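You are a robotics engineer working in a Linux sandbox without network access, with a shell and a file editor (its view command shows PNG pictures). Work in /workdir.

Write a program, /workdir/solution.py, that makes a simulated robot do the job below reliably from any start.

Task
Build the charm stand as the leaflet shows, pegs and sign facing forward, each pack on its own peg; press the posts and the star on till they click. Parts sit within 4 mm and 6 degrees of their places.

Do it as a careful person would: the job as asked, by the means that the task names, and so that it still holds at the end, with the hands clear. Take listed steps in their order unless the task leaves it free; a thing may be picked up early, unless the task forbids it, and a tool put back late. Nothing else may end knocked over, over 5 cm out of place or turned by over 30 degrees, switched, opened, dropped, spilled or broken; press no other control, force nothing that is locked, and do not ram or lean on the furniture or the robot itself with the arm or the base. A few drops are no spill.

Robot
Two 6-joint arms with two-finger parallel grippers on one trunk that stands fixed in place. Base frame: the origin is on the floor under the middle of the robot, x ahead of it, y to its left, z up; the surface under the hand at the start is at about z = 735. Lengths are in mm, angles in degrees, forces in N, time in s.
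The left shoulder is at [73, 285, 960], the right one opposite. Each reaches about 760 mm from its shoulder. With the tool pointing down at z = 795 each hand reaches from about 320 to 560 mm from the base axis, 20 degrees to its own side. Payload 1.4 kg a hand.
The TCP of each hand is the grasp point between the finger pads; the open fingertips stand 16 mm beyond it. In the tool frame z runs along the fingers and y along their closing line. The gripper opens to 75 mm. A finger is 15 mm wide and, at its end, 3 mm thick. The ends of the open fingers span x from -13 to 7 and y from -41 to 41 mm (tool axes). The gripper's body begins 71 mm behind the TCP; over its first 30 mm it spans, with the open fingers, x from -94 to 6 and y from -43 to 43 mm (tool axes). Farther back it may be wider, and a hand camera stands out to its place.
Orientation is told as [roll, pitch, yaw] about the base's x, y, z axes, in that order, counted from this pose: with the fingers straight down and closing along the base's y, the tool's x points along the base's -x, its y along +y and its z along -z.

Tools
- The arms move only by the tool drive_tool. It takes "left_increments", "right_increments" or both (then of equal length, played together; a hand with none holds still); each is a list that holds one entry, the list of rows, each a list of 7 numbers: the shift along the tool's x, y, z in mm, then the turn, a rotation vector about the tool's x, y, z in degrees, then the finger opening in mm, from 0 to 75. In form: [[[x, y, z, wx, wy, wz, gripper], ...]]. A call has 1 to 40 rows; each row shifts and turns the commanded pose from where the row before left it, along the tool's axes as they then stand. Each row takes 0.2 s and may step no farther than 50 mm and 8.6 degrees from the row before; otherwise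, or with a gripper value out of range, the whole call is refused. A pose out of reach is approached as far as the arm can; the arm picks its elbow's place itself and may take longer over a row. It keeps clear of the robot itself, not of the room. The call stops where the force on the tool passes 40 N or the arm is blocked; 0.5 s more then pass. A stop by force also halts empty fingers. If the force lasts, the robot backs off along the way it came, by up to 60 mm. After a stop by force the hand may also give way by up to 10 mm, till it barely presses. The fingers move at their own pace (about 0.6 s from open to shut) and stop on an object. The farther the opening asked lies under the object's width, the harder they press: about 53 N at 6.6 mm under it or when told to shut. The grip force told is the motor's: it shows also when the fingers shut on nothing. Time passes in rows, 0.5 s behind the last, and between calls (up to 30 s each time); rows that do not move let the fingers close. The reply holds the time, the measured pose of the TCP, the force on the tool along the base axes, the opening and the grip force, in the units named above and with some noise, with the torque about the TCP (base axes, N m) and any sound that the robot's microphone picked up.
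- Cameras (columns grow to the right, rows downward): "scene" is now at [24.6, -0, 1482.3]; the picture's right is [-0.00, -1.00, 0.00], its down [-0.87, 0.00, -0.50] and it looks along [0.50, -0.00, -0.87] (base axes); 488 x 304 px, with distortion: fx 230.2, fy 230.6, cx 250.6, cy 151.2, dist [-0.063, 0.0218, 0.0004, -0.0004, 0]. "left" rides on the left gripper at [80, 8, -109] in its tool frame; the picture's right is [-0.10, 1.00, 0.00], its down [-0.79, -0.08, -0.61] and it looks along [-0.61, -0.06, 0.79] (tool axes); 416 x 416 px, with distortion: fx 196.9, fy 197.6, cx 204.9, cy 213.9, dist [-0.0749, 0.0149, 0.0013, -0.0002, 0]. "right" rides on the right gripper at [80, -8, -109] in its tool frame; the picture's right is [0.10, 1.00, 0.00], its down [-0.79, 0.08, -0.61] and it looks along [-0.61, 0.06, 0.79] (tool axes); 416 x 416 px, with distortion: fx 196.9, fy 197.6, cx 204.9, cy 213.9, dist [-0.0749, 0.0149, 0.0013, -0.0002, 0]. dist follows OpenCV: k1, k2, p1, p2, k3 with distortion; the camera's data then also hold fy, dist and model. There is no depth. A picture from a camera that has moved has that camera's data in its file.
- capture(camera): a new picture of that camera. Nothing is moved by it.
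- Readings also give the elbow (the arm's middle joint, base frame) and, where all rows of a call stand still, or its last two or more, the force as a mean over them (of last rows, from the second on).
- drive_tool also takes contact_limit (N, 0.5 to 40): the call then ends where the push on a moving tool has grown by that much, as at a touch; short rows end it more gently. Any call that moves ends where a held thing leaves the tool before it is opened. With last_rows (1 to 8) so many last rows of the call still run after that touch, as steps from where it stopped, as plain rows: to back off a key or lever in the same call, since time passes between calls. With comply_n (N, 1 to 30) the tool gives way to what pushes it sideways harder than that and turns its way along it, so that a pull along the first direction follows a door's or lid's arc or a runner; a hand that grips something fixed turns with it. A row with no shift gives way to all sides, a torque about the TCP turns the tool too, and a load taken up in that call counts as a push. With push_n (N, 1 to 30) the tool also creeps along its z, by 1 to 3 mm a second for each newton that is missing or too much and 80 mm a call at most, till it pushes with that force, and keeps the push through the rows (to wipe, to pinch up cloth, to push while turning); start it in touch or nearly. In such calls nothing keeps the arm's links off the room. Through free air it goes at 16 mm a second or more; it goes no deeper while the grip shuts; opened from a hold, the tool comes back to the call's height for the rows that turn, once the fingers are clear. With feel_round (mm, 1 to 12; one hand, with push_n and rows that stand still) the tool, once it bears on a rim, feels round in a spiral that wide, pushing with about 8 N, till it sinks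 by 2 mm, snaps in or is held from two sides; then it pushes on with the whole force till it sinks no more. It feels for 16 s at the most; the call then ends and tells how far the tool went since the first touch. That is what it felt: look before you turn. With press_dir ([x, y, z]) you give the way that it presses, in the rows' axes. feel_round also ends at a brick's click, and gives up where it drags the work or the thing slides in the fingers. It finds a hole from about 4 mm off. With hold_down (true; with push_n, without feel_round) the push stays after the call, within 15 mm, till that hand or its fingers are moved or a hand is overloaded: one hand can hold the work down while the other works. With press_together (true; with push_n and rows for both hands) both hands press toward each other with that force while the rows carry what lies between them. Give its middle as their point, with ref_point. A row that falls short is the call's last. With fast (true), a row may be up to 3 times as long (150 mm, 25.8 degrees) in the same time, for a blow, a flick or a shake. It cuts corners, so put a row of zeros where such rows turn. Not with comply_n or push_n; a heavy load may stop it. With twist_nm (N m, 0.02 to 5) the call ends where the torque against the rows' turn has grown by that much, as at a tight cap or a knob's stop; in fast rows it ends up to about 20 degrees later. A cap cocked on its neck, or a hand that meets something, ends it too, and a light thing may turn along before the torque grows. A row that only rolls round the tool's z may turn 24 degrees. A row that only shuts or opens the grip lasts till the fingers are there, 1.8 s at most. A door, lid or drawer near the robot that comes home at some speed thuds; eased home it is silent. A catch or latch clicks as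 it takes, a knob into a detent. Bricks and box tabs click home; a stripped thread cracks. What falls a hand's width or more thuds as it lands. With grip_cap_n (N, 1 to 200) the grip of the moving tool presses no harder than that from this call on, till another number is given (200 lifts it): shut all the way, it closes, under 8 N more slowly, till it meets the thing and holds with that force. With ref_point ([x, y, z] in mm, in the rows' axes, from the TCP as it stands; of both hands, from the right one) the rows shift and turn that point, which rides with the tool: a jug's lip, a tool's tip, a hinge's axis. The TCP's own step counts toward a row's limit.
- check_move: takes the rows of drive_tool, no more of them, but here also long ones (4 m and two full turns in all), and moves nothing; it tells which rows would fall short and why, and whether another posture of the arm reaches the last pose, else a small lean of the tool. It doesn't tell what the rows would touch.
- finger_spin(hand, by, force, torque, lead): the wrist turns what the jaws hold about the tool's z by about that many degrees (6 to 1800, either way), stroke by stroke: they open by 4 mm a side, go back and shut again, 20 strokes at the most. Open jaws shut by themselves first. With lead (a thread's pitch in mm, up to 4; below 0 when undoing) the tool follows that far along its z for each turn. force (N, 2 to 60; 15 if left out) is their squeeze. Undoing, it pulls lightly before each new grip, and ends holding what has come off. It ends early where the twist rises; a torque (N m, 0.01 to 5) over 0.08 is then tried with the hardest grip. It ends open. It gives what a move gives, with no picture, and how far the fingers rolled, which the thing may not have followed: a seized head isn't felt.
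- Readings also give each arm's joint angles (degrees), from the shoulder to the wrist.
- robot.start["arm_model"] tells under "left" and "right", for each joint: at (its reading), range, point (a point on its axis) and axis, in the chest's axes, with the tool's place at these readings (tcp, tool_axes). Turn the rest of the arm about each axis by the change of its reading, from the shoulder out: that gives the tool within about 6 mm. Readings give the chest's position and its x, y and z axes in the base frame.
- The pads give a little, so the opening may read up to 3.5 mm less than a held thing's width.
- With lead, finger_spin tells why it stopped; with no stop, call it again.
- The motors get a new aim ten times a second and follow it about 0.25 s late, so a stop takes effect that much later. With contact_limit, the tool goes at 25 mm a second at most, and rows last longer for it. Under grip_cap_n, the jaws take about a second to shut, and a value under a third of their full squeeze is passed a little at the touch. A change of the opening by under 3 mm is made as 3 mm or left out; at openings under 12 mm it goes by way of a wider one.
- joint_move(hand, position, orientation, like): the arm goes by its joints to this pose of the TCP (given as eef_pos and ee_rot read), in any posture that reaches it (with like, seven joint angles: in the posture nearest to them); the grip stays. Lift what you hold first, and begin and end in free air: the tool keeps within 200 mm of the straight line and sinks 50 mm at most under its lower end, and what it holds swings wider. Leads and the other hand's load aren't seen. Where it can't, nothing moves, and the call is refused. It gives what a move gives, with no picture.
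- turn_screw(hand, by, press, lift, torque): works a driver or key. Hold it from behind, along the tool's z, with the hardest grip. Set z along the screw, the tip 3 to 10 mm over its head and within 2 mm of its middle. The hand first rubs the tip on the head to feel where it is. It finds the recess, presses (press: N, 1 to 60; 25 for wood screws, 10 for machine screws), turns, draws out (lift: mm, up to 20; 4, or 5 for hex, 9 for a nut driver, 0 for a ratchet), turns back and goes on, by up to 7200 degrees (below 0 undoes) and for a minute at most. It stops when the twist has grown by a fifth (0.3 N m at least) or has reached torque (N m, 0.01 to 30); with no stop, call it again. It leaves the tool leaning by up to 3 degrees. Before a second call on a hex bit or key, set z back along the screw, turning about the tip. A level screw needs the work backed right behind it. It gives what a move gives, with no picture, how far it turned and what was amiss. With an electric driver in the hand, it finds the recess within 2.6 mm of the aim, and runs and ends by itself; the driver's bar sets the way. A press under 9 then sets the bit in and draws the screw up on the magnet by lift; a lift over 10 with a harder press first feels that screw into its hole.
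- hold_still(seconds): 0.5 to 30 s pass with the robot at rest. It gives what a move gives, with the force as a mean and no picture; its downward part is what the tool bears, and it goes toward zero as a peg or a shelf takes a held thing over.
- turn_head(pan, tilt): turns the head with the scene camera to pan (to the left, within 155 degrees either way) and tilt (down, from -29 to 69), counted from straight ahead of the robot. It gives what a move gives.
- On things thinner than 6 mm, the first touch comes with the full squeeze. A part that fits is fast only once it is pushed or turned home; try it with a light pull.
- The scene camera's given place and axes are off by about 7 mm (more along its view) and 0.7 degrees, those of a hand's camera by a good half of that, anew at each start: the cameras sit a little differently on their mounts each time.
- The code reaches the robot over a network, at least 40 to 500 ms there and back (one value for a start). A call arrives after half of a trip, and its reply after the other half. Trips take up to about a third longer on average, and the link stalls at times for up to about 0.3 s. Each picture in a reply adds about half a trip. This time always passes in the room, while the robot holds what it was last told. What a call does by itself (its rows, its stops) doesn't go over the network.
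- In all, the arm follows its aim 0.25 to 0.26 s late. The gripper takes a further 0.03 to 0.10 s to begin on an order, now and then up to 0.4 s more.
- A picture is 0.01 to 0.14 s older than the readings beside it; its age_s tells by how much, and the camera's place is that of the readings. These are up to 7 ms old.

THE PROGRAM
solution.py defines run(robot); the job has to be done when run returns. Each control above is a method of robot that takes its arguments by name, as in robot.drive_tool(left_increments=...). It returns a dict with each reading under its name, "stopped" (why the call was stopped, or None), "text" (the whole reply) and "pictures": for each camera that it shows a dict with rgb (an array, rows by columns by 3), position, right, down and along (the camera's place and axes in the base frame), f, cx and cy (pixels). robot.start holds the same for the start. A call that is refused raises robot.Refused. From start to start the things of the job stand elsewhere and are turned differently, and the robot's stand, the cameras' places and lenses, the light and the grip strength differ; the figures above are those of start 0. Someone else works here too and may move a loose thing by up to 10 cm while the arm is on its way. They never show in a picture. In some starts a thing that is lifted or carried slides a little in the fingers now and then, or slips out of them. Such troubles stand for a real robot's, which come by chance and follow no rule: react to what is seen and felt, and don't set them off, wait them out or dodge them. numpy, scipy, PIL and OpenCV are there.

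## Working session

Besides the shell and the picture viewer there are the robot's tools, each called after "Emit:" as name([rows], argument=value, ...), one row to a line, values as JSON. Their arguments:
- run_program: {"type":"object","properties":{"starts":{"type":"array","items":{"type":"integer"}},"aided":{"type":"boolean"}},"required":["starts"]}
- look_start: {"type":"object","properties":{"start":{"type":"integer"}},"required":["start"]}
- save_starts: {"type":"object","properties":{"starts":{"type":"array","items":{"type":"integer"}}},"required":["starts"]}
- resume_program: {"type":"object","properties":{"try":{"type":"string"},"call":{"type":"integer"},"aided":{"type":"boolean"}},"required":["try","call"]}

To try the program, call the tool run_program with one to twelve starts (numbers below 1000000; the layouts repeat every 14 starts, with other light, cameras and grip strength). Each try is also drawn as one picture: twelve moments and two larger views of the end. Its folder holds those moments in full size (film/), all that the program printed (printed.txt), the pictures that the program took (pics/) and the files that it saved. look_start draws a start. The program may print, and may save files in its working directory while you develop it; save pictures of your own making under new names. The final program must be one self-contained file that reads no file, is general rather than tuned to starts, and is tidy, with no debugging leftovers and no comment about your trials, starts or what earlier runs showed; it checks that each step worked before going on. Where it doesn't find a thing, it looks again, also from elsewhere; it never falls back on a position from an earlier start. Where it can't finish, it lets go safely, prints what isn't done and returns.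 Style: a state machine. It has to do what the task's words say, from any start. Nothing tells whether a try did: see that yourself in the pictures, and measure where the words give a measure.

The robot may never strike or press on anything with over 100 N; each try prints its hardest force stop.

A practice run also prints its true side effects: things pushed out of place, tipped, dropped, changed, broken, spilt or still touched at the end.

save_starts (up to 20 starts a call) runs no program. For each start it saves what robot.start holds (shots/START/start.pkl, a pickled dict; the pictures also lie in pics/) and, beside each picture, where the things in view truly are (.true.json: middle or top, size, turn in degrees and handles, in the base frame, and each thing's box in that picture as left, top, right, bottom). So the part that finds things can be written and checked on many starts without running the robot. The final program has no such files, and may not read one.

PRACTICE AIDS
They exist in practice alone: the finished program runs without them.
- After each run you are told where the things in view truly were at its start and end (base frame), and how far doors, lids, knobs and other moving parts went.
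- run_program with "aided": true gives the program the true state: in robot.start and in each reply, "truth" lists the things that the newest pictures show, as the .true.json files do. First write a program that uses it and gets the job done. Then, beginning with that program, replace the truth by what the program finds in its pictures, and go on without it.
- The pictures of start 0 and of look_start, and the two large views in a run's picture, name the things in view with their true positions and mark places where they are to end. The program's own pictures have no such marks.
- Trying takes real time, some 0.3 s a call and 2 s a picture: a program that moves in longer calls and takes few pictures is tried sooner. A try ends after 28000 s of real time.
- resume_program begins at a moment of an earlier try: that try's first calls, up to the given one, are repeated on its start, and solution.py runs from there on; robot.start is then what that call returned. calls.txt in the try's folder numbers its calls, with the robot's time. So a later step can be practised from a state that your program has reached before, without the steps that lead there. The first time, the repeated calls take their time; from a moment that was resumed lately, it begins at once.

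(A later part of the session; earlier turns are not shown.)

```bash
cd /workdir && ls -la . src dev tmp | head -120 && wc -l src/*.py && cat src/a_base.py
```

```text
.:
total 124
drwxr-xr-x  9 agent agent  4096 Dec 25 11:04 .
drwxr-xr-x 22 root  root   4096 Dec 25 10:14 ..
drwxr-xr-x  2 agent agent  4096 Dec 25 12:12 dev
drwxr-xr-x  2 agent agent  4096 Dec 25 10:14 pics
drwxr-xr-x 14 agent agent  4096 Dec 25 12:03 runs
drwxr-xr-x 36 agent agent  4096 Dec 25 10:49 shots
-rw-r--r--  1 agent agent 82677 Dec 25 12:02 solution.py
drwxr-xr-x  2 agent agent  4096 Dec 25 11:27 src
drwxr-xr-x  3 agent agent  4096 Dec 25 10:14 start0
drwxr-xr-x  2 agent agent  4096 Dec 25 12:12 tmp

dev:
total 76
drwxr-xr-x 2 agent agent 4096 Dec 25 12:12 .
drwxr-xr-x 9 agent agent 4096 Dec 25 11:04 ..
-rw-r--r-- 1 agent agent 2133 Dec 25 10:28 ba0.py
-rw-r--r-- 1 agent agent 1451 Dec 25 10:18 base0.py
-rw-r--r-- 1 agent agent 1765 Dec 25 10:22 bot1.py
-rw-r--r-- 1 agent agent  793 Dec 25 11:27 build.py
-rw-r--r-- 1 agent agent 3157 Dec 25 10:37 errfit.py
-rw-r--r-- 1 agent agent 3746 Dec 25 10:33 fit0.py
-rw-r--r-- 1 agent agent 2342 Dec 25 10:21 kin.py
-rw-r--r-- 1 agent agent 1352 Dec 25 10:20 kin0.py
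-rw-r--r-- 1 agent agent 3467 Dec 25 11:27 notes_hook.py
-rw-r--r-- 1 agent agent 1211 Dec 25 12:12 plot.py
-rw-r--r-- 1 agent agent 2298 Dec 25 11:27 replay.py
-rw-r--r-- 1 agent agent  759 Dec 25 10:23 sheet.py
-rw-r--r-- 1 agent agent 1074 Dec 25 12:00 stiff.py
-rw-r--r-- 1 agent agent  382 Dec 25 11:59 truth.py
-rw-r--r-- 1 agent agent  261 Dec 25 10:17 up.py
-rw-r--r-- 1 agent agent 6905 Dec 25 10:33 vis0.py

src:
total 100
drwxr-xr-x 2 agent agent  4096 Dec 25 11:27 .
drwxr-xr-x 9 agent agent  4096 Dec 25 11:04 ..
-rw-r--r-- 1 agent agent 14597 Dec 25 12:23 a_base.py
-rw-r--r-- 1 agent agent 14539 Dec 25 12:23 b_vision.py
-rw-r--r-- 1 agent agent 17526 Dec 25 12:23 c_belief.py
-rw-r--r-- 1 agent agent  5380 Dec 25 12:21 d_motion.py
-rw-r--r-- 1 agent agent 13906 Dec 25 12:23 e_plan.py
-rw-r--r-- 1 agent agent 15007 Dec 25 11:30 f_job.py

tmp:
total 182560
drwxr-xr-x 2 agent agent      4096 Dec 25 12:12 .
drwxr-xr-x 9 agent agent      4096 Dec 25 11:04 ..
-rw-r--r-- 1 agent agent    904888 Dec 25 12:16 a.png
-rw-r--r-- 1 agent agent    750258 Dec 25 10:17 b.png
-rw-r--r-- 1 agent agent      7712 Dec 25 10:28 ba1.pkl
-rw-r--r-- 1 agent agent      7712 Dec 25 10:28 ba2.2.pkl
-rw-r--r-- 1 agent agent     66730 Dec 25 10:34 cal0.pkl
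-rw-r--r-- 1 agent agent     66730 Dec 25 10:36 cal13.pkl
-rw-r--r-- 1 agent agent     66730 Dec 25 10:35 cal3.pkl
-rw-r--r-- 1 agent agent 184973159 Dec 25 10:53 col.pkl
-rw-r--r-- 1 agent agent       811 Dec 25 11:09 exp.py
-rw-r--r-- 1 agent agent      1027 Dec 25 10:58 fing.py
-rw-r--r-- 1 agent agent       681 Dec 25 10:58 fing2.py
-rw-r--r-- 1 agent agent      3786 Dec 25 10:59 fing3.py
-rw-r--r-- 1 agent agent       704 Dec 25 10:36 o1
-rw-r--r-- 1 agent agent      1574 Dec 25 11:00 play.py
-rw-r--r-- 1 agent agent      3802 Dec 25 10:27 poses004.pkl
-rw-r--r-- 1 agent agent      1381 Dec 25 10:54 rect.py
-rw-r--r-- 1 agent agent      1165 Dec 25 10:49 t.py
-rw-r--r-- 1 agent agent      1076 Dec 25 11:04 t1.py
-rw-r--r-- 1 agent agent      1135 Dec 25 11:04 t2.py
-rw-r--r-- 1 agent agent      2322 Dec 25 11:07 t3.py
-rw-r--r-- 1 agent agent      2649 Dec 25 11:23 t4.py
-rw-r--r-- 1 agent agent      2672 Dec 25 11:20 t4b.py
-rw-r--r-- 1 agent agent       567 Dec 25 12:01 t5.py
-rw-r--r-- 1 agent agent       512 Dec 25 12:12 t6.py
-rw-r--r-- 1 agent agent      1440 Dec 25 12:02 x1.py
  348 src/a_base.py
  268 src/b_vision.py
  365 src/c_belief.py
  101 src/d_motion.py
  246 src/e_plan.py
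  324 src/f_job.py
 1652 total
"""Builds the charm stand: posts, rails, packs, sign and star, in the leaflet's order.

A Kalman filter holds the errors of the arms and cameras and the pose of every part. It is fed by
fitting the parts' edges to each picture. Grips and paths are planned against that belief, and a
state machine takes each part through pick, seat and check.

Lengths are in mm and angles in degrees; a twist is a shift and a rotation vector in radians.
A part's frame has its origin under its middle, x to its back, y to the robot's left and z up.
"""
import itertools
from collections import namedtuple

import cv2
import numpy as np
from scipy.spatial import ConvexHull
from scipy.spatial.transform import Rotation

TABLE = 735.0
DEG = np.pi / 180
X, Y, Z = np.eye(3)


# ---------------------------------------------------------------- geometry

def pose(shift=(0, 0, 0), turn=(0, 0, 0)):
    """Pose from a shift and a rotation vector in degrees."""
    m = np.eye(4)
    m[:3, :3] = cv2.Rodrigues(np.asarray(turn, float) * DEG)[0]
    m[:3, 3] = shift
    return m


def frame(x, y, z, origin=(0, 0, 0)):
    m = np.eye(4)
    m[:3] = np.array([x, y, z, origin], float).T
    return m


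def inv(m):
    return np.linalg.inv(m)


def place(m, points):
    """Points under one pose or a stack of poses."""
    points = np.asarray(points, float)
    shift = m[..., :3, 3] if points.ndim == 1 else m[..., None, :3, 3]
    return points @ np.swapaxes(m[..., :3, :3], -1, -2) + shift


def unit(v):
    return v / np.maximum(np.linalg.norm(v, axis=-1, keepdims=True), 1e-9)


def twisted(m, twist):
    return m @ pose(twist[:3], twist[3:] / DEG)


def twist_between(a, b):
    d = inv(a) @ b
    return np.r_[d[:3, 3], Rotation.from_matrix(d[:3, :3]).as_rotvec()]


def apart(a, b):
    """Distance and angle between two poses."""
    twist = twist_between(a, b)
    return np.linalg.norm(twist[:3]), np.linalg.norm(twist[3:]) / DEG


def line(a, b, step=10.0):
    """Poses on the straight way from a to b, both included."""
    twist = twist_between(a, b)
    count = int(max(np.linalg.norm(twist[:3]), 150 * np.linalg.norm(twist[3:])) / step) + 2
    return np.array([twisted(a, twist * t) for t in np.linspace(0, 1, count)])


def adjoint(m):
    r = m[:3, :3]
    return np.block([[r, np.cross(m[:3, 3], r.T).T], [np.zeros((3, 3)), r]])


def spread(shift, turn):
    """Covariance of a twist from its standard deviations in mm and degrees."""
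    return np.diag(np.r_[np.ones(3) * shift, np.ones(3) * turn * DEG] ** 2)


def yaw_of(m):
    return np.arctan2(m[1, 0] - m[0, 1], m[0, 0] + m[1, 1]) / DEG


def turns_about(axis, angles):
    return Rotation.from_rotvec(np.outer(angles, axis) * DEG).as_matrix()


# ---------------------------------------------------------------- arm kinematics

SIDES = {'left': 1, 'right': -1}
JOINT_LOW = np.array([-148, -88, 14, -88, 2, -118.0])
JOINT_HIGH = np.array([173, 118, 175, 88, 178, 118.0])
JOINT_ZERO = np.array([0, 0, 90, 0, 90, 0.0])
LINK_MASSES = [(1.24, (80, 0, 1092)), (0.85, (200, 0, 1278)), (0.46, (385, 0, 1290)),
               (0.35, (410, 0, 1288)), (0.65, (485, 0, 1280))]
FINGERS_DOWN = frame(-X, Y, -Z)

Posture = namedtuple('Posture', 'tool points axes weight')


def forward(hand, joints):
    """Tool pose, joint axes and gravity torques (N m) for rows of joint angles."""
    side = SIDES[hand]
    joints = np.atleast_2d(joints)
    across = 300 * side * Y
    pivots = np.array([(60, 0, 919), (80, 0, 960), (80, 0, 1224), (325, 0, 1284), (399, 0, 1284),
                       (434, 0, 1284)]) + across
    link = np.tile(np.eye(4), (len(joints), 1, 1))
    points, axes, links = [], [], []
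    for pivot, axis, angles in zip(pivots, (-side * Z, Y, Y, Y, side * Z, -side * X), (joints - JOINT_ZERO).T):
        points.append(place(link, pivot))
        axes.append(link[:, :3, :3] @ axis)
        step = np.tile(np.eye(4), (len(joints), 1, 1))
        step[:, :3, :3] = turns_about(axis, angles)
        step[:, :3, 3] = pivot - step[:, :3, :3] @ pivot
        link = link @ step
        links.append(link)
    points, axes = np.stack(points, 1), np.stack(axes, 1)
    weight = np.zeros((len(joints), 6))
    for i, (mass, centre) in enumerate(LINK_MASSES, 2):
        lever = place(links[i - 1], centre + across)[:, None] - points[:, :i]
        weight[:, :i] += (np.cross(lever, -9.81e-3 * mass * Z) * axes[:, :i]).sum(2)
    return Posture(link @ frame(-Z, Y, X, np.array([565.3, 0, 1240]) + across), points, axes, weight)


def inverse(hand, tools):
    """Joint angles for a stack of tool poses; the elbow is straight where a pose is out of reach."""
    side = SIDES[hand]
    tools = np.reshape(tools, (-1, 4, 4))
    x, z = tools[:, :3, 0], tools[:, :3, 2]
    wrist = tools[:, :3, 3] - 166.3 * z - 44 * x - (60, 300 * side, 960)
    azimuth = np.arctan2(wrist[:, 1], wrist[:, 0])
    out = np.c_[np.cos(azimuth), np.sin(azimuth), 0 * azimuth]
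    left = np.cross(Z, out)
    swing = np.arcsin(np.clip((z * left).sum(1), -1, 1))
    pitch = np.arctan2(-z[:, 2], (z * out).sum(1))
    under = -out * np.sin(pitch)[:, None] - Z * np.cos(pitch)[:, None]
    roll = np.arctan2((x * np.cross(z, under)).sum(1), (x * under).sum(1))
    ahead = np.hypot(wrist[:, 0], wrist[:, 1]) - 20 - 74 * np.cos(pitch)
    above = wrist[:, 2] + 74 * np.sin(pitch)
    upper, fore = 264.0, np.hypot(245, 60)
    bend = np.arccos(np.clip((ahead ** 2 + above ** 2 - upper ** 2 - fore ** 2) / (2 * upper * fore), -1, 1))
    shoulder = np.arctan2(ahead, above) - np.arctan2(fore * np.sin(bend), upper + fore * np.cos(bend))
    elbow = bend + np.arctan2(60, 245)
    flex = (pitch - shoulder - elbow + 1.5 * np.pi) % (2 * np.pi) - np.pi
    return np.c_[-side * azimuth, shoulder, elbow, flex, np.pi / 2 + side * swing, -side * roll] / DEG


def joint_room(joints):
    """Degrees left to the nearest joint limit; a nearly straight elbow counts as one."""
    room = np.minimum(joints - JOINT_LOW, JOINT_HIGH - joints)
    room[..., 2] = np.minimum(room[..., 2], (joints[..., 2] - JOINT_LOW[2] - 8) / 2)
    return room.min(-1)


# ---------------------------------------------------------------- bodies

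FRONT = frame(-Y, Z, -X)
MOST_PLANES = 14


def rectangle(a, b, x=0.0, y=0.0):
    return np.array([(-a, -b), (a, -b), (a, b), (-a, b)]) / 2 + (x, y)


def circle(radius, count=12):
    angles = np.arange(count) * 2 * np.pi / count
    return np.c_[np.cos(angles), np.sin(angles)] * radius * 1.017


def at_height(outline, z):
    return np.c_[outline, np.full(len(outline), z)]


class Body:
    """Convex pieces, with the edges and the spots of colour that a camera can find on them."""

    def __init__(self):
        self.pieces, self.corners, self.rims, self.edges, self.spots = [], [], [], [], []

    def edge(self, a, b, normal, other_normal, rounded=False):
        self.edges.append(np.r_[a, b, normal, other_normal, rounded])

    def loft(self, low, high):
        """A convex piece between two outlines with as many corners each."""
        corners = np.r_[low, high]
        planes = np.unique(ConvexHull(corners).equations.round(4), axis=0)
        self.pieces.append(np.resize(planes, (MOST_PLANES, 4)))
        self.corners.append(corners)
        for a, b in zip(np.r_[low, high, low], np.r_[np.roll(low, 1, 0), np.roll(high, 1, 0), high]):
            self.rims.append(np.linspace(a, b, int(np.linalg.norm(b - a) / 6) + 2))
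        return self

    def block(self, outline, low, high, where=np.eye(4)):
        return self.loft(place(where, at_height(outline, low)), place(where, at_height(outline, high)))

    def prism(self, outline, low, high, where=np.eye(4), rounded=False, based=True):
        """A piece whose edges show; `based` tells whether those round its base do."""
        outline = np.array(outline, float)
        sides = np.roll(outline, -1, 0) - outline
        normals = unit(at_height(sides[:, ::-1] * (1, -1), 0)) @ where[:3, :3].T
        bottom, top = place(where, at_height(outline, low)), place(where, at_height(outline, high))
        for i, normal in enumerate(normals):
            j = (i + 1) % len(outline)
            if based:
                self.edge(bottom[i], bottom[j], normal, -where[:3, 2])
            self.edge(top[i], top[j], normal, where[:3, 2])
            self.edge(bottom[i], top[i], normal, normals[i - 1], rounded)
        return self.block(outline[ConvexHull(outline).vertices], low, high, where)

    def outline(self, outline, where):
        """The border of a label or a hole in a face."""
        corners = place(where, at_height(outline, 0))
        for a, b in zip(corners, np.roll(corners, 1, 0)):
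            self.edge(a, b, where[:3, 2], where[:3, 2])
        return self

    def colour(self, xs, ys, zs):
        """A grid of points inside the body that show its colour from any side."""
        self.spots += list(itertools.product(xs, ys, zs))
        return self

    def done(self):
        self.pieces, self.edges, self.spots = np.array(self.pieces), np.array(self.edges), np.array(self.spots, float)
        self.rims = np.unique(np.vstack(self.rims).round(2), axis=0)
        self.centre = (self.rims.min(0) + self.rims.max(0)) / 2
        self.radius = np.linalg.norm(self.rims - self.centre, axis=1).max()
        return self

    def resting(self, turn):
        """The pose in which it lies on a level top when turned over like that."""
        return pose(-place(pose(turn=turn), self.rims)[:, 2].min() * Z, turn)

    def distance(self, points):
        """How far points in the body's frame lie outside it (at least)."""
        return (np.tensordot(points, self.pieces[..., :3], (-1, -1)) + self.pieces[..., 3]).max(-1).min(-1)


def joined(members):
    """One body from bodies and their poses; the first gives the spots."""
    whole = Body()
    for body, at in members:
        whole.pieces += list(body.pieces @ inv(at))
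        whole.corners += [place(at, corners) for corners in body.corners]
        whole.rims.append(place(at, body.rims))
        a, b, normal, other_normal, rounded = np.split(body.edges, [3, 6, 9, 12], 1)
        whole.edges += list(np.c_[place(at, a), place(at, b), normal @ at[:3, :3].T, other_normal @ at[:3, :3].T, rounded])
    whole.spots = list(place(members[0][1], members[0][0].spots))
    return whole.done()


FOOT_TOP, STUD_BACK, STUD_APART = 18.0, 22.0, 112.0
POST_SHOULDER, POST_TOP, RAIL_TOP, SIGN_TOP = 66.0, 94.0, 14.0, 36.0
PEG_APART, PEG_HEIGHT, PEG_TIP, PEG_RADIUS = 66.0, 9.0, -53.0, 2.3
HOLE_TOP = 61.2


def foot_body():
    body = Body().prism(rectangle(98.7, 259), 0, 17.3).colour((-35, 0, 35), np.linspace(-115, 115, 7), [12])
    for side in (-1, 1):
        body.prism(rectangle(10, 10, STUD_BACK, side * STUD_APART), 17.3, 30.8)
    return body.done()


def post_body():
    body = Body().prism(rectangle(21.8, 21.8), 0, 65.8).prism(rectangle(10, 10), 65.8, 92.5)
    return body.colour((-5, 5), (-5, 5), (8, 24, 42, 58)).colour([0], [0], (74, 86)).done()


def rail_body():
    body = Body().prism(rectangle(22, 250), 0, RAIL_TOP).colour((-3, 3), np.linspace(-94, 94, 9), [10])
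    for side in (-1, 1):
        body.outline(rectangle(11.4, 11.4, 0, side * STUD_APART), pose(RAIL_TOP * Z))
        body.outline(rectangle(11.4, 11.4, 0, side * STUD_APART), pose(turn=180 * X))
    for y in (-PEG_APART, 0, PEG_APART):
        body.prism(circle(PEG_RADIUS), 11, -PEG_TIP, pose((0, y, PEG_HEIGHT)) @ FRONT, rounded=True, based=False)
    return body.done()


def sign_body():
    body = Body().prism(rectangle(20, 250), 0, SIGN_TOP).prism(circle(2.7), SIGN_TOP, 43.7, rounded=True)
    return body.colour([0], np.linspace(-115, 115, 9), (6, 31)).done()


def pack_body():
    tab = [(-20, 42), (20, 42), (20, 61), (15, 66), (-15, 66), (-20, 61)]
    hole = [(-5.7, 48), (5.7, 48), (8.7, 52.5), (0, HOLE_TOP), (-8.7, 52.5)]
    body = Body().prism(rectangle(18, 40), 0, 42).prism(tab, -1.3, 1.3, FRONT)
    body.outline(rectangle(34, 34, 0, 21.2), pose(-9 * X) @ FRONT)
    body.outline(hole, pose(-1.3 * X) @ FRONT).outline(hole, pose(1.3 * X, 180 * Z) @ FRONT)
    return body.colour([0], (-14, 14), (46, 53, 60)).colour((-5, 5), (-12, 0, 12), [41]).colour([-8], [0], [21]).done()


def star_body():
    angles = np.pi / 2 + np.arange(10) * np.pi / 5
    star = np.c_[np.cos(angles), np.sin(angles)] * np.tile([17, 9.2], 5)[:, None] + (0, 21.5)
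    body = Body().prism(circle(10), 0, 11.7, rounded=True).prism(star, -4, 4, FRONT)
    return body.colour([0], (-6, 0, 6), (5, 16, 24)).colour([0], [0], [31]).done()


def leaflet_body():
    sheet = pose(turn=27 * Y) @ FRONT
    body = Body().outline(rectangle(420, 297, 0, 148.5), sheet)
    body.block([(0, 0), (193, 0), (135, 264.6)], -210, 210, frame(X, Z, -Y))
    body.spots = list(place(sheet, [(u, v, 0) for u in np.linspace(-195, 195, 7) for v in np.linspace(15, 280, 6)]))
    return body.done()


BODIES = {'foot': foot_body(), 'post': post_body(), 'rail': rail_body(), 'sign': sign_body(),
          'pack': pack_body(), 'star': star_body(), 'leaflet': leaflet_body()}
PLATFORM = Body().block(rectangle(120, 880, 108), TABLE, 852).done()

CAMERA_MOUNTS = {'left': pose((80.4, 7.8, -109.3), (-28.45, -31.39, 91.76)),
                 'right': pose((80.3, -7.8, -109.6), (-30.56, -27.74, 81.1))}
FINGER_OUTLINES = [[(6.4, 2.6, 16.0), (6.6, 7.4, -12.3), (6.8, 23.7, -51.8)],
                   [(-3.8, -0.05, 16.1), (-17.2, -0.2, 0.4), (-62.3, 3.1, -48.0)]]
FINGER_SECTIONS = [(16, -3.8, 2.6), (-12.3, -29, 7.4), (-52, -66, 24), (-71, -90, 28)]
GRIPPERS = {}


def gripper_body(hand, opening):
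    """Fingers, housing, wrist and camera in the tool's frame."""
    key = hand, round(opening)
    if key not in GRIPPERS:
        body = Body()
        for side in (-1, 1):
            def outward(points):
                return (np.array(points, float) + key[1] / 2 * Y) * (1, side, 1)

            sections = [outward([(6.5, 0, z), (6.5, thick, z), (back, thick, z), (back, 0, z)])
                        for z, back, thick in FINGER_SECTIONS]
            for low, high in zip(sections, sections[1:]):
                body.loft(low, high)
            for outline in map(outward, FINGER_OUTLINES):
                for a, b in zip(outline, outline[1:]):
                    body.edge(a + 0.1 * (b - a), b - 0.1 * (b - a), X, -X)
        body.block(rectangle(101, 88, -44), -103, -62)
        body.block(circle(36, 8) - (44, 0), -225, -103)
        body.block(rectangle(26, 26), -24, -0.5, CAMERA_MOUNTS[hand])
        body.block(rectangle(100, 20, 35, 4 * SIDES[hand]), -130, -110)
        GRIPPERS[key] = body.done()
    return GRIPPERS[key]
```

```bash
cd /workdir && cat src/b_vision.py
```

```text
from a_base import *  # dev


# ---------------------------------------------------------------- pictures

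# Each colour is a stretch in (log red/green, log blue/green), counted from the mat's colour.
COLOURS = {'mat': [(0.03, -0.04), (-0.08, 0.1)], 'white': [(0.11, -0.14), (0.15, -0.19)],
           'wood': [(0.23, -0.33), (0.42, -0.66)], 'gold': [(0.24, -0.48), (0.36, -1.0)],
           'yellow': [(0.28, -0.65), (0.42, -2.0)], 'red': [(0.85, 0.02), (1.9, 0.2)],
           'pink': [(0.32, -0.03), (0.75, 0.08)], 'purple': [(0.22, 0.2), (0.55, 0.65)],
           'blue': [(-0.24, 0.26), (-0.9, 0.65)], 'teal': [(-0.25, -0.13), (-1.0, -0.14)],
           'green': [(-0.14, -0.33), (-0.7, -0.8)]}
DIRECTIONS = 12

Marks = namedtuple('Marks', 'points along edge weight spots share')
Fit = namedtuple('Fit', 'pose covariance edges colour share')


class Picture:
    """One camera picture, with its lens and the maps that models are scored on."""

    def __init__(self, data):
        self.focal = np.array([data['f'], data.get('fy', data['f'])])
        self.middle = np.array([data['cx'], data['cy']])
        self.lens = np.array(data['dist'], float)
        u, _, v = np.linalg.svd(np.array([data['right'], data['down'], data['along']]).T)
        self.given = frame(*(u @ v).T, data['position'])
        rgb = np.asarray(data['rgb'], np.float32)
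        self.size = np.array(rgb.shape[1::-1])
        self.light = 255 * (rgb / 255) ** 2.2
        self.log = np.log(rgb + 10)
        self.chroma = cv2.GaussianBlur(self.log[..., [0, 2]] - self.log[..., [1]], (0, 0), 0.6)
        self.mat = None
        self.maps = {}

    def project(self, points):
        depth = np.maximum(points[..., 2], 1e-3)
        x, y = points[..., 0] / depth, points[..., 1] / depth
        r2 = np.minimum(x * x + y * y, 4)
        k1, k2, p1, p2, k3 = self.lens
        gain = 1 + r2 * (k1 + r2 * (k2 + r2 * k3))
        return np.stack([x * gain + 2 * p1 * x * y + p2 * (r2 + 2 * x * x),
                         y * gain + p1 * (r2 + 2 * y * y) + 2 * p2 * x * y], -1) * self.focal + self.middle

    def on_plane(self, camera, pixels, z):
        """Where the pixels' rays meet the level plane at that height; far away if they don't."""
        flat = (np.asarray(pixels, float) - self.middle) / self.focal
        rays = at_height(cv2.undistortPoints(flat[:, None], np.eye(3), self.lens)[:, 0], 1) @ camera[:3, :3].T
        return camera[:3, 3] + rays * (abs(camera[2, 3] - z) / np.maximum(-rays[:, 2], 1e-3))[:, None]

    def shows(self, points):
        pixels = self.project(points)
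        return (points[:, 2] > 20) & (pixels > 4).all(1) & (pixels < self.size - 5).all(1)

    def lookup(self, layers, pixels, layer=0, outside=0.25):
        at = np.round(pixels).astype(int)
        inside = (at >= 0).all(-1) & (at < self.size).all(-1)
        at = np.clip(at, 0, self.size - 1)
        return np.where(inside, layers[layer, at[..., 1], at[..., 0]], outside)

    def edge_maps(self, blur):
        """For each direction, how clearly an edge lies across it (0 to 1)."""
        if 'edges' not in self.maps:
            grey = self.log.mean(2, keepdims=True)
            smooth = cv2.GaussianBlur(0.6 * grey + 1.6 * (self.log - grey), (0, 0), 0.7)
            dx, dy = cv2.Sobel(smooth, -1, 1, 0) / 8, cv2.Sobel(smooth, -1, 0, 1) / 8
            xx, xy, yy = (dx * dx).sum(2), (dx * dy).sum(2), (dy * dy).sum(2)
            self.maps['edges'] = []
            for angle in np.arange(DIRECTIONS, dtype=np.float32) * np.float32(np.pi / DIRECTIONS):
                c, s = np.cos(angle), np.sin(angle)
                power = np.maximum(xx * c * c + 2 * xy * c * s + yy * s * s, 0)
                power *= (power / (xx + yy + 1e-9)) ** 6
                self.maps['edges'].append(power / (power + 0.035 ** 2))
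        if blur not in self.maps:
            layers = np.array([cv2.GaussianBlur(layer, (0, 0), blur) for layer in self.maps['edges']])
            self.maps[blur] = np.minimum(layers * (1 + blur ** 2 / 2) ** 0.5, 1)
        return self.maps[blur]

    def colour_map(self, colour, blur=0.5):
        """How well each pixel agrees with a colour, against the colour that suits it best (0 to 1)."""
        if 'misfits' not in self.maps:
            chroma, misfits = self.chroma - self.mat.astype(np.float32), {}
            for name, ends in COLOURS.items():
                a, b = np.float32(ends)
                t = np.clip((chroma - a) @ (b - a) / ((b - a) @ (b - a)), 0, 1)
                misfits[name] = np.linalg.norm(chroma - a - t[..., None] * (b - a), axis=2)
            least = np.min(list(misfits.values()), 0)
            self.maps['misfits'] = {name: misfit - least for name, misfit in misfits.items()}
        if (colour, blur) not in self.maps:
            agreement = np.exp(-(self.maps['misfits'][colour] / 0.09) ** 2)
            self.maps[colour, blur] = cv2.GaussianBlur(agreement, (0, 0), blur)[None]
        return self.maps[colour, blur]

    def nearest_edges(self, pixels, normals, reach):
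        """Offset along each normal to the edge found there, and that edge's contrast."""
        steps = np.arange(-reach - 1, reach + 1.01, 0.5)
        profile = 0
        for aside in (-1, 0, 1):
            at = (pixels + aside * normals[:, ::-1] * (-1, 1))[:, None] + normals[:, None] * steps[:, None]
            profile = profile + cv2.remap(self.light, np.float32(at), None, cv2.INTER_CUBIC,
                                          borderMode=cv2.BORDER_REPLICATE) / 3
        slope = np.linalg.norm(profile[:, 3:] - profile[:, :-3], axis=2) / 1.5
        slope = slope / np.sqrt(np.maximum(profile.mean((1, 2)), 8) / 60)[:, None]
        steps = (steps[3:] + steps[:-3])[1:-1] / 2
        before, here, after = slope[:, :-2], slope[:, 1:-1], slope[:, 2:]
        merit = ((here >= before) & (here > after)) * np.minimum(here, 15) * np.exp(-0.5 * (steps / (0.6 * reach)) ** 2)
        best = np.arange(len(pixels)), merit.argmax(1)
        a, b, c = before[best], here[best], after[best]
        found = merit[best] > 0
        return found * (steps[best[1]] + 0.25 * (a - c) / np.minimum(a - 2 * b + c, -1e-6)), found * b


def screens(body, seen_from, grow=0.0):
    """A body's pieces as planes in a camera's frame, for telling what they hide."""
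    planes = body.pieces @ inv(seen_from)
    planes[..., 3] -= grow
    return planes


def hidden(points, planes):
    if not len(planes) or not len(points):
        return np.zeros(len(points), bool)
    rate = np.tensordot(points, planes[..., :3], (1, 2))
    crossing = -planes[..., 3] / np.where(abs(rate) < 1e-9, 1e-9, rate)
    enter = np.where(rate < 0, crossing, 0).max(2)
    leave = np.where(rate >= 0, crossing, 1).min(2)
    return (np.maximum(enter, 0) < np.minimum(leave, 1)).any(1)


def visible_marks(picture, body, seen, others, step):
    """Points on the body's edges, `step` pixels apart, and its spots, as far as the camera sees them."""
    a, b, normal, other_normal, rounded = np.split(body.edges, [3, 6, 9, 12], 1)
    view = inv(seen)[:3, 3] - (a + b) / 2
    facing, other_facing = (normal * view).sum(1), (other_normal * view).sum(1)
    outline = facing * other_facing < 0
    shown = np.where(rounded[:, 0] > 0, outline, np.maximum(facing, other_facing) > 0)
    length = np.linalg.norm(picture.project(place(seen, a)) - picture.project(place(seen, b)), axis=1)
    counts = np.clip(np.round(length / step), 1, 80).astype(int) * shown
    edge = np.repeat(np.arange(len(counts)), counts)
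    fraction = (np.arange(len(edge)) - np.repeat(np.cumsum(counts) - counts, counts) + 0.5) / counts[edge]
    points = a[edge] + (b - a)[edge] * fraction[:, None]
    own = ~hidden(place(seen, points), screens(body, seen, -0.15))
    points, edge = points[own], edge[own]
    weight = np.where(outline[edge], 1.0, 0.4) * np.minimum(length / np.maximum(counts, 1) / step, 1)[edge]
    spots = body.spots.reshape(-1, 3)
    every = place(seen, np.r_[points, spots])
    clear = picture.shows(every)
    clear[clear] = ~hidden(every[clear], others)
    clear, clear_spots = clear[:len(points)], clear[len(points):]
    return Marks(points[clear], unit(b - a)[edge[clear]], edge[clear], weight[clear], spots[clear_spots],
                 weight[clear].sum() / max(weight.sum(), 1e-6))


def pixel_motion(picture, seen, points):
    """Pixels of points on a body, and how they change with a twist of that body."""
    pixels = picture.project(place(seen, points))
    shift = np.stack([picture.project(place(seen, points + 0.01 * axis)) - pixels for axis in np.eye(3)], -1) / 0.01
    return pixels, np.concatenate([shift, np.cross(points[:, None], shift)], -1)


def edge_normals(picture, seen, marks):
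    along = picture.project(place(seen, marks.points + 0.1 * marks.along)) - picture.project(place(seen, marks.points))
    return unit(along)[:, ::-1] * (1, -1)


def agreement(picture, colour, marks, normals, pixels, blur):
    """Edge and colour scores for sets of pixels, which hold the edge points first and then the spots."""
    count = len(marks.points)
    direction = np.round(np.arctan2(normals[:, 1], normals[:, 0]) / np.pi * DIRECTIONS).astype(int) % DIRECTIONS
    edges = picture.lookup(picture.edge_maps(blur), pixels[..., :count, :], direction) @ marks.weight / marks.weight.sum()
    if not len(marks.spots):
        return edges, np.full_like(edges, 0.5)
    return edges, picture.lookup(picture.colour_map(colour, blur), pixels[..., count:, :]).mean(-1)


def search_pose(picture, colour, marks, seen, covariance, random):
    """The best twist of the body within its uncertainty, by shrinking clouds of samples."""
    pixels, motion = pixel_motion(picture, seen, np.r_[marks.points, marks.spots])
    root = np.linalg.cholesky(covariance)
    motion = motion @ root
    doubt = np.linalg.norm(motion, axis=(1, 2)).mean()
    if doubt < 0.8:
        return np.zeros(6)
    normals = edge_normals(picture, seen, marks)
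    cloud = random.normal(size=(int(np.clip(300 * doubt, 400, 4000)), 6))
    for blur in [b for b in (4.0, 4.0, 2.5, 2.5, 1.5, 1.5, 0.7, 0.7) if b < max(doubt / 1.5, 1.6)]:
        edges, hue = agreement(picture, colour, marks, normals, pixels + np.tensordot(cloud, motion, (1, 2)), blur)
        best = cloud[np.argsort(0.003 * (cloud ** 2).sum(1) - edges - 0.4 * hue)[:30]]
        cloud = np.r_[best, np.repeat(best, 16, 0) + random.normal(size=(480, 6)) * min(0.8 * blur / doubt, 0.5)]
    return root @ best[0]


def fit_body(picture, body, colour, seen, covariance, others, random):
    """Fits a body to a picture from its expected pose in the camera's frame; None if too little shows."""
    size = picture.focal[0] * body.radius / np.linalg.norm(place(seen, body.centre))
    marks = visible_marks(picture, body, seen, others, np.clip(size / 12, 2, 8))
    if marks.weight.sum() < 6:
        return None
    twist = search_pose(picture, colour, marks, seen, covariance, random)
    prior = np.linalg.inv(covariance)
    for reach in (3, 2, 1.5, 1.5):
        fitted = twisted(seen, twist)
        marks = visible_marks(picture, body, fitted, others, 2)
        if marks.weight.sum() < 6:
            return None
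        pixels, motion = pixel_motion(picture, fitted, marks.points)
        normals = edge_normals(picture, fitted, marks)
        offsets, contrast = picture.nearest_edges(pixels, normals, reach)
        slope = np.einsum('ni,nij->nj', normals, motion)
        shared_error = 0.15 ** 2 + 0.2 ** 2 * (slope[:, :3] ** 2).sum(1)
        change = np.zeros(6)
        for _ in range(4):
            misfit = (offsets - slope @ change) / (reach / 4)
            weight = marks.weight ** 0.5 * contrast ** 2 / (contrast ** 2 + 36) / (1 + misfit ** 2) ** 2 / 0.4 ** 2
            if reach < 2:
                weight /= 1 + shared_error * np.bincount(marks.edge, weight)[marks.edge]
            information = prior + slope.T @ (slope * weight[:, None])
            change = np.linalg.solve(information, slope.T @ (weight * offsets) - prior @ twist)
        twist = twist_between(seen, twisted(fitted, change))
    fitted = twisted(seen, twist)
    pixels = picture.project(place(fitted, np.r_[marks.points, marks.spots]))
    return Fit(fitted, np.linalg.inv(information), *agreement(picture, colour, marks, normals, pixels, 0.7), marks.share)


def merit(fit):
    return -1.0 if fit is None else fit.edges + 0.4 * fit.colour


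def convincing(fit):
    return fit is not None and fit.edges > 0.3 and fit.colour > 0.3 and merit(fit) > 0.6


def rough_places(picture, camera, body, colour, rests, taken, inside):
    """Likely poses of a body that rests on the table in one of the given ways, best first."""
    rows, columns = np.nonzero((picture.colour_map(colour, 1.0)[0] > 0.45) & ~taken)
    if not len(rows):
        return []
    free = np.float32(~taken)[None]
    found = []
    for rest, yaws in rests:
        middle = place(rest, body.spots.mean(0))
        cell = np.clip(body.radius / 20, 3, 10)
        seeds = picture.on_plane(camera, np.c_[columns, rows], TABLE + middle[2])
        seeds = np.unique(np.round(seeds[inside(seeds), :2] / cell), axis=0) * cell
        tiles = np.unique(seeds // 150, axis=0, return_inverse=True)[1].ravel()
        for tile, yaw in itertools.product(np.unique(tiles), yaws):
            spots = at_height(seeds[tiles == tile], TABLE)
            centre = spots.mean(0)
            turned = pose(centre, yaw * Z) @ pose(-middle * (1, 1, 0)) @ rest
            seen = inv(camera) @ turned
            size = picture.focal[0] * body.radius / np.linalg.norm(seen[:3, 3])
            marks = visible_marks(picture, body, seen, [], max(size / 6, 2.5))
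            if marks.weight.sum() < 4:
                continue
            points = place(seen, np.r_[marks.points, marks.spots]) + ((spots - centre) @ camera[:3, :3])[:, None]
            pixels = picture.project(points)
            edges, hue = agreement(picture, colour, marks, edge_normals(picture, seen, marks), pixels, 1.5)
            score = edges + 0.6 * hue - 0.25 * (1 - picture.lookup(free, pixels).mean(-1))
            found += [(score[i], pose(spots[i] - centre) @ turned) for i in np.argsort(-score)[:3]]
    found.sort(key=lambda entry: -entry[0])
    chosen = []
    for _, candidate in found[:150]:
        near = [apart(candidate, other) for other in chosen]
        if not any(d < 6 and a < 20 for d, a in near) and sum(d < 15 for d, _ in near) < 4:
            chosen.append(candidate)
            if len(chosen) == 10:
                break
    return chosen
```

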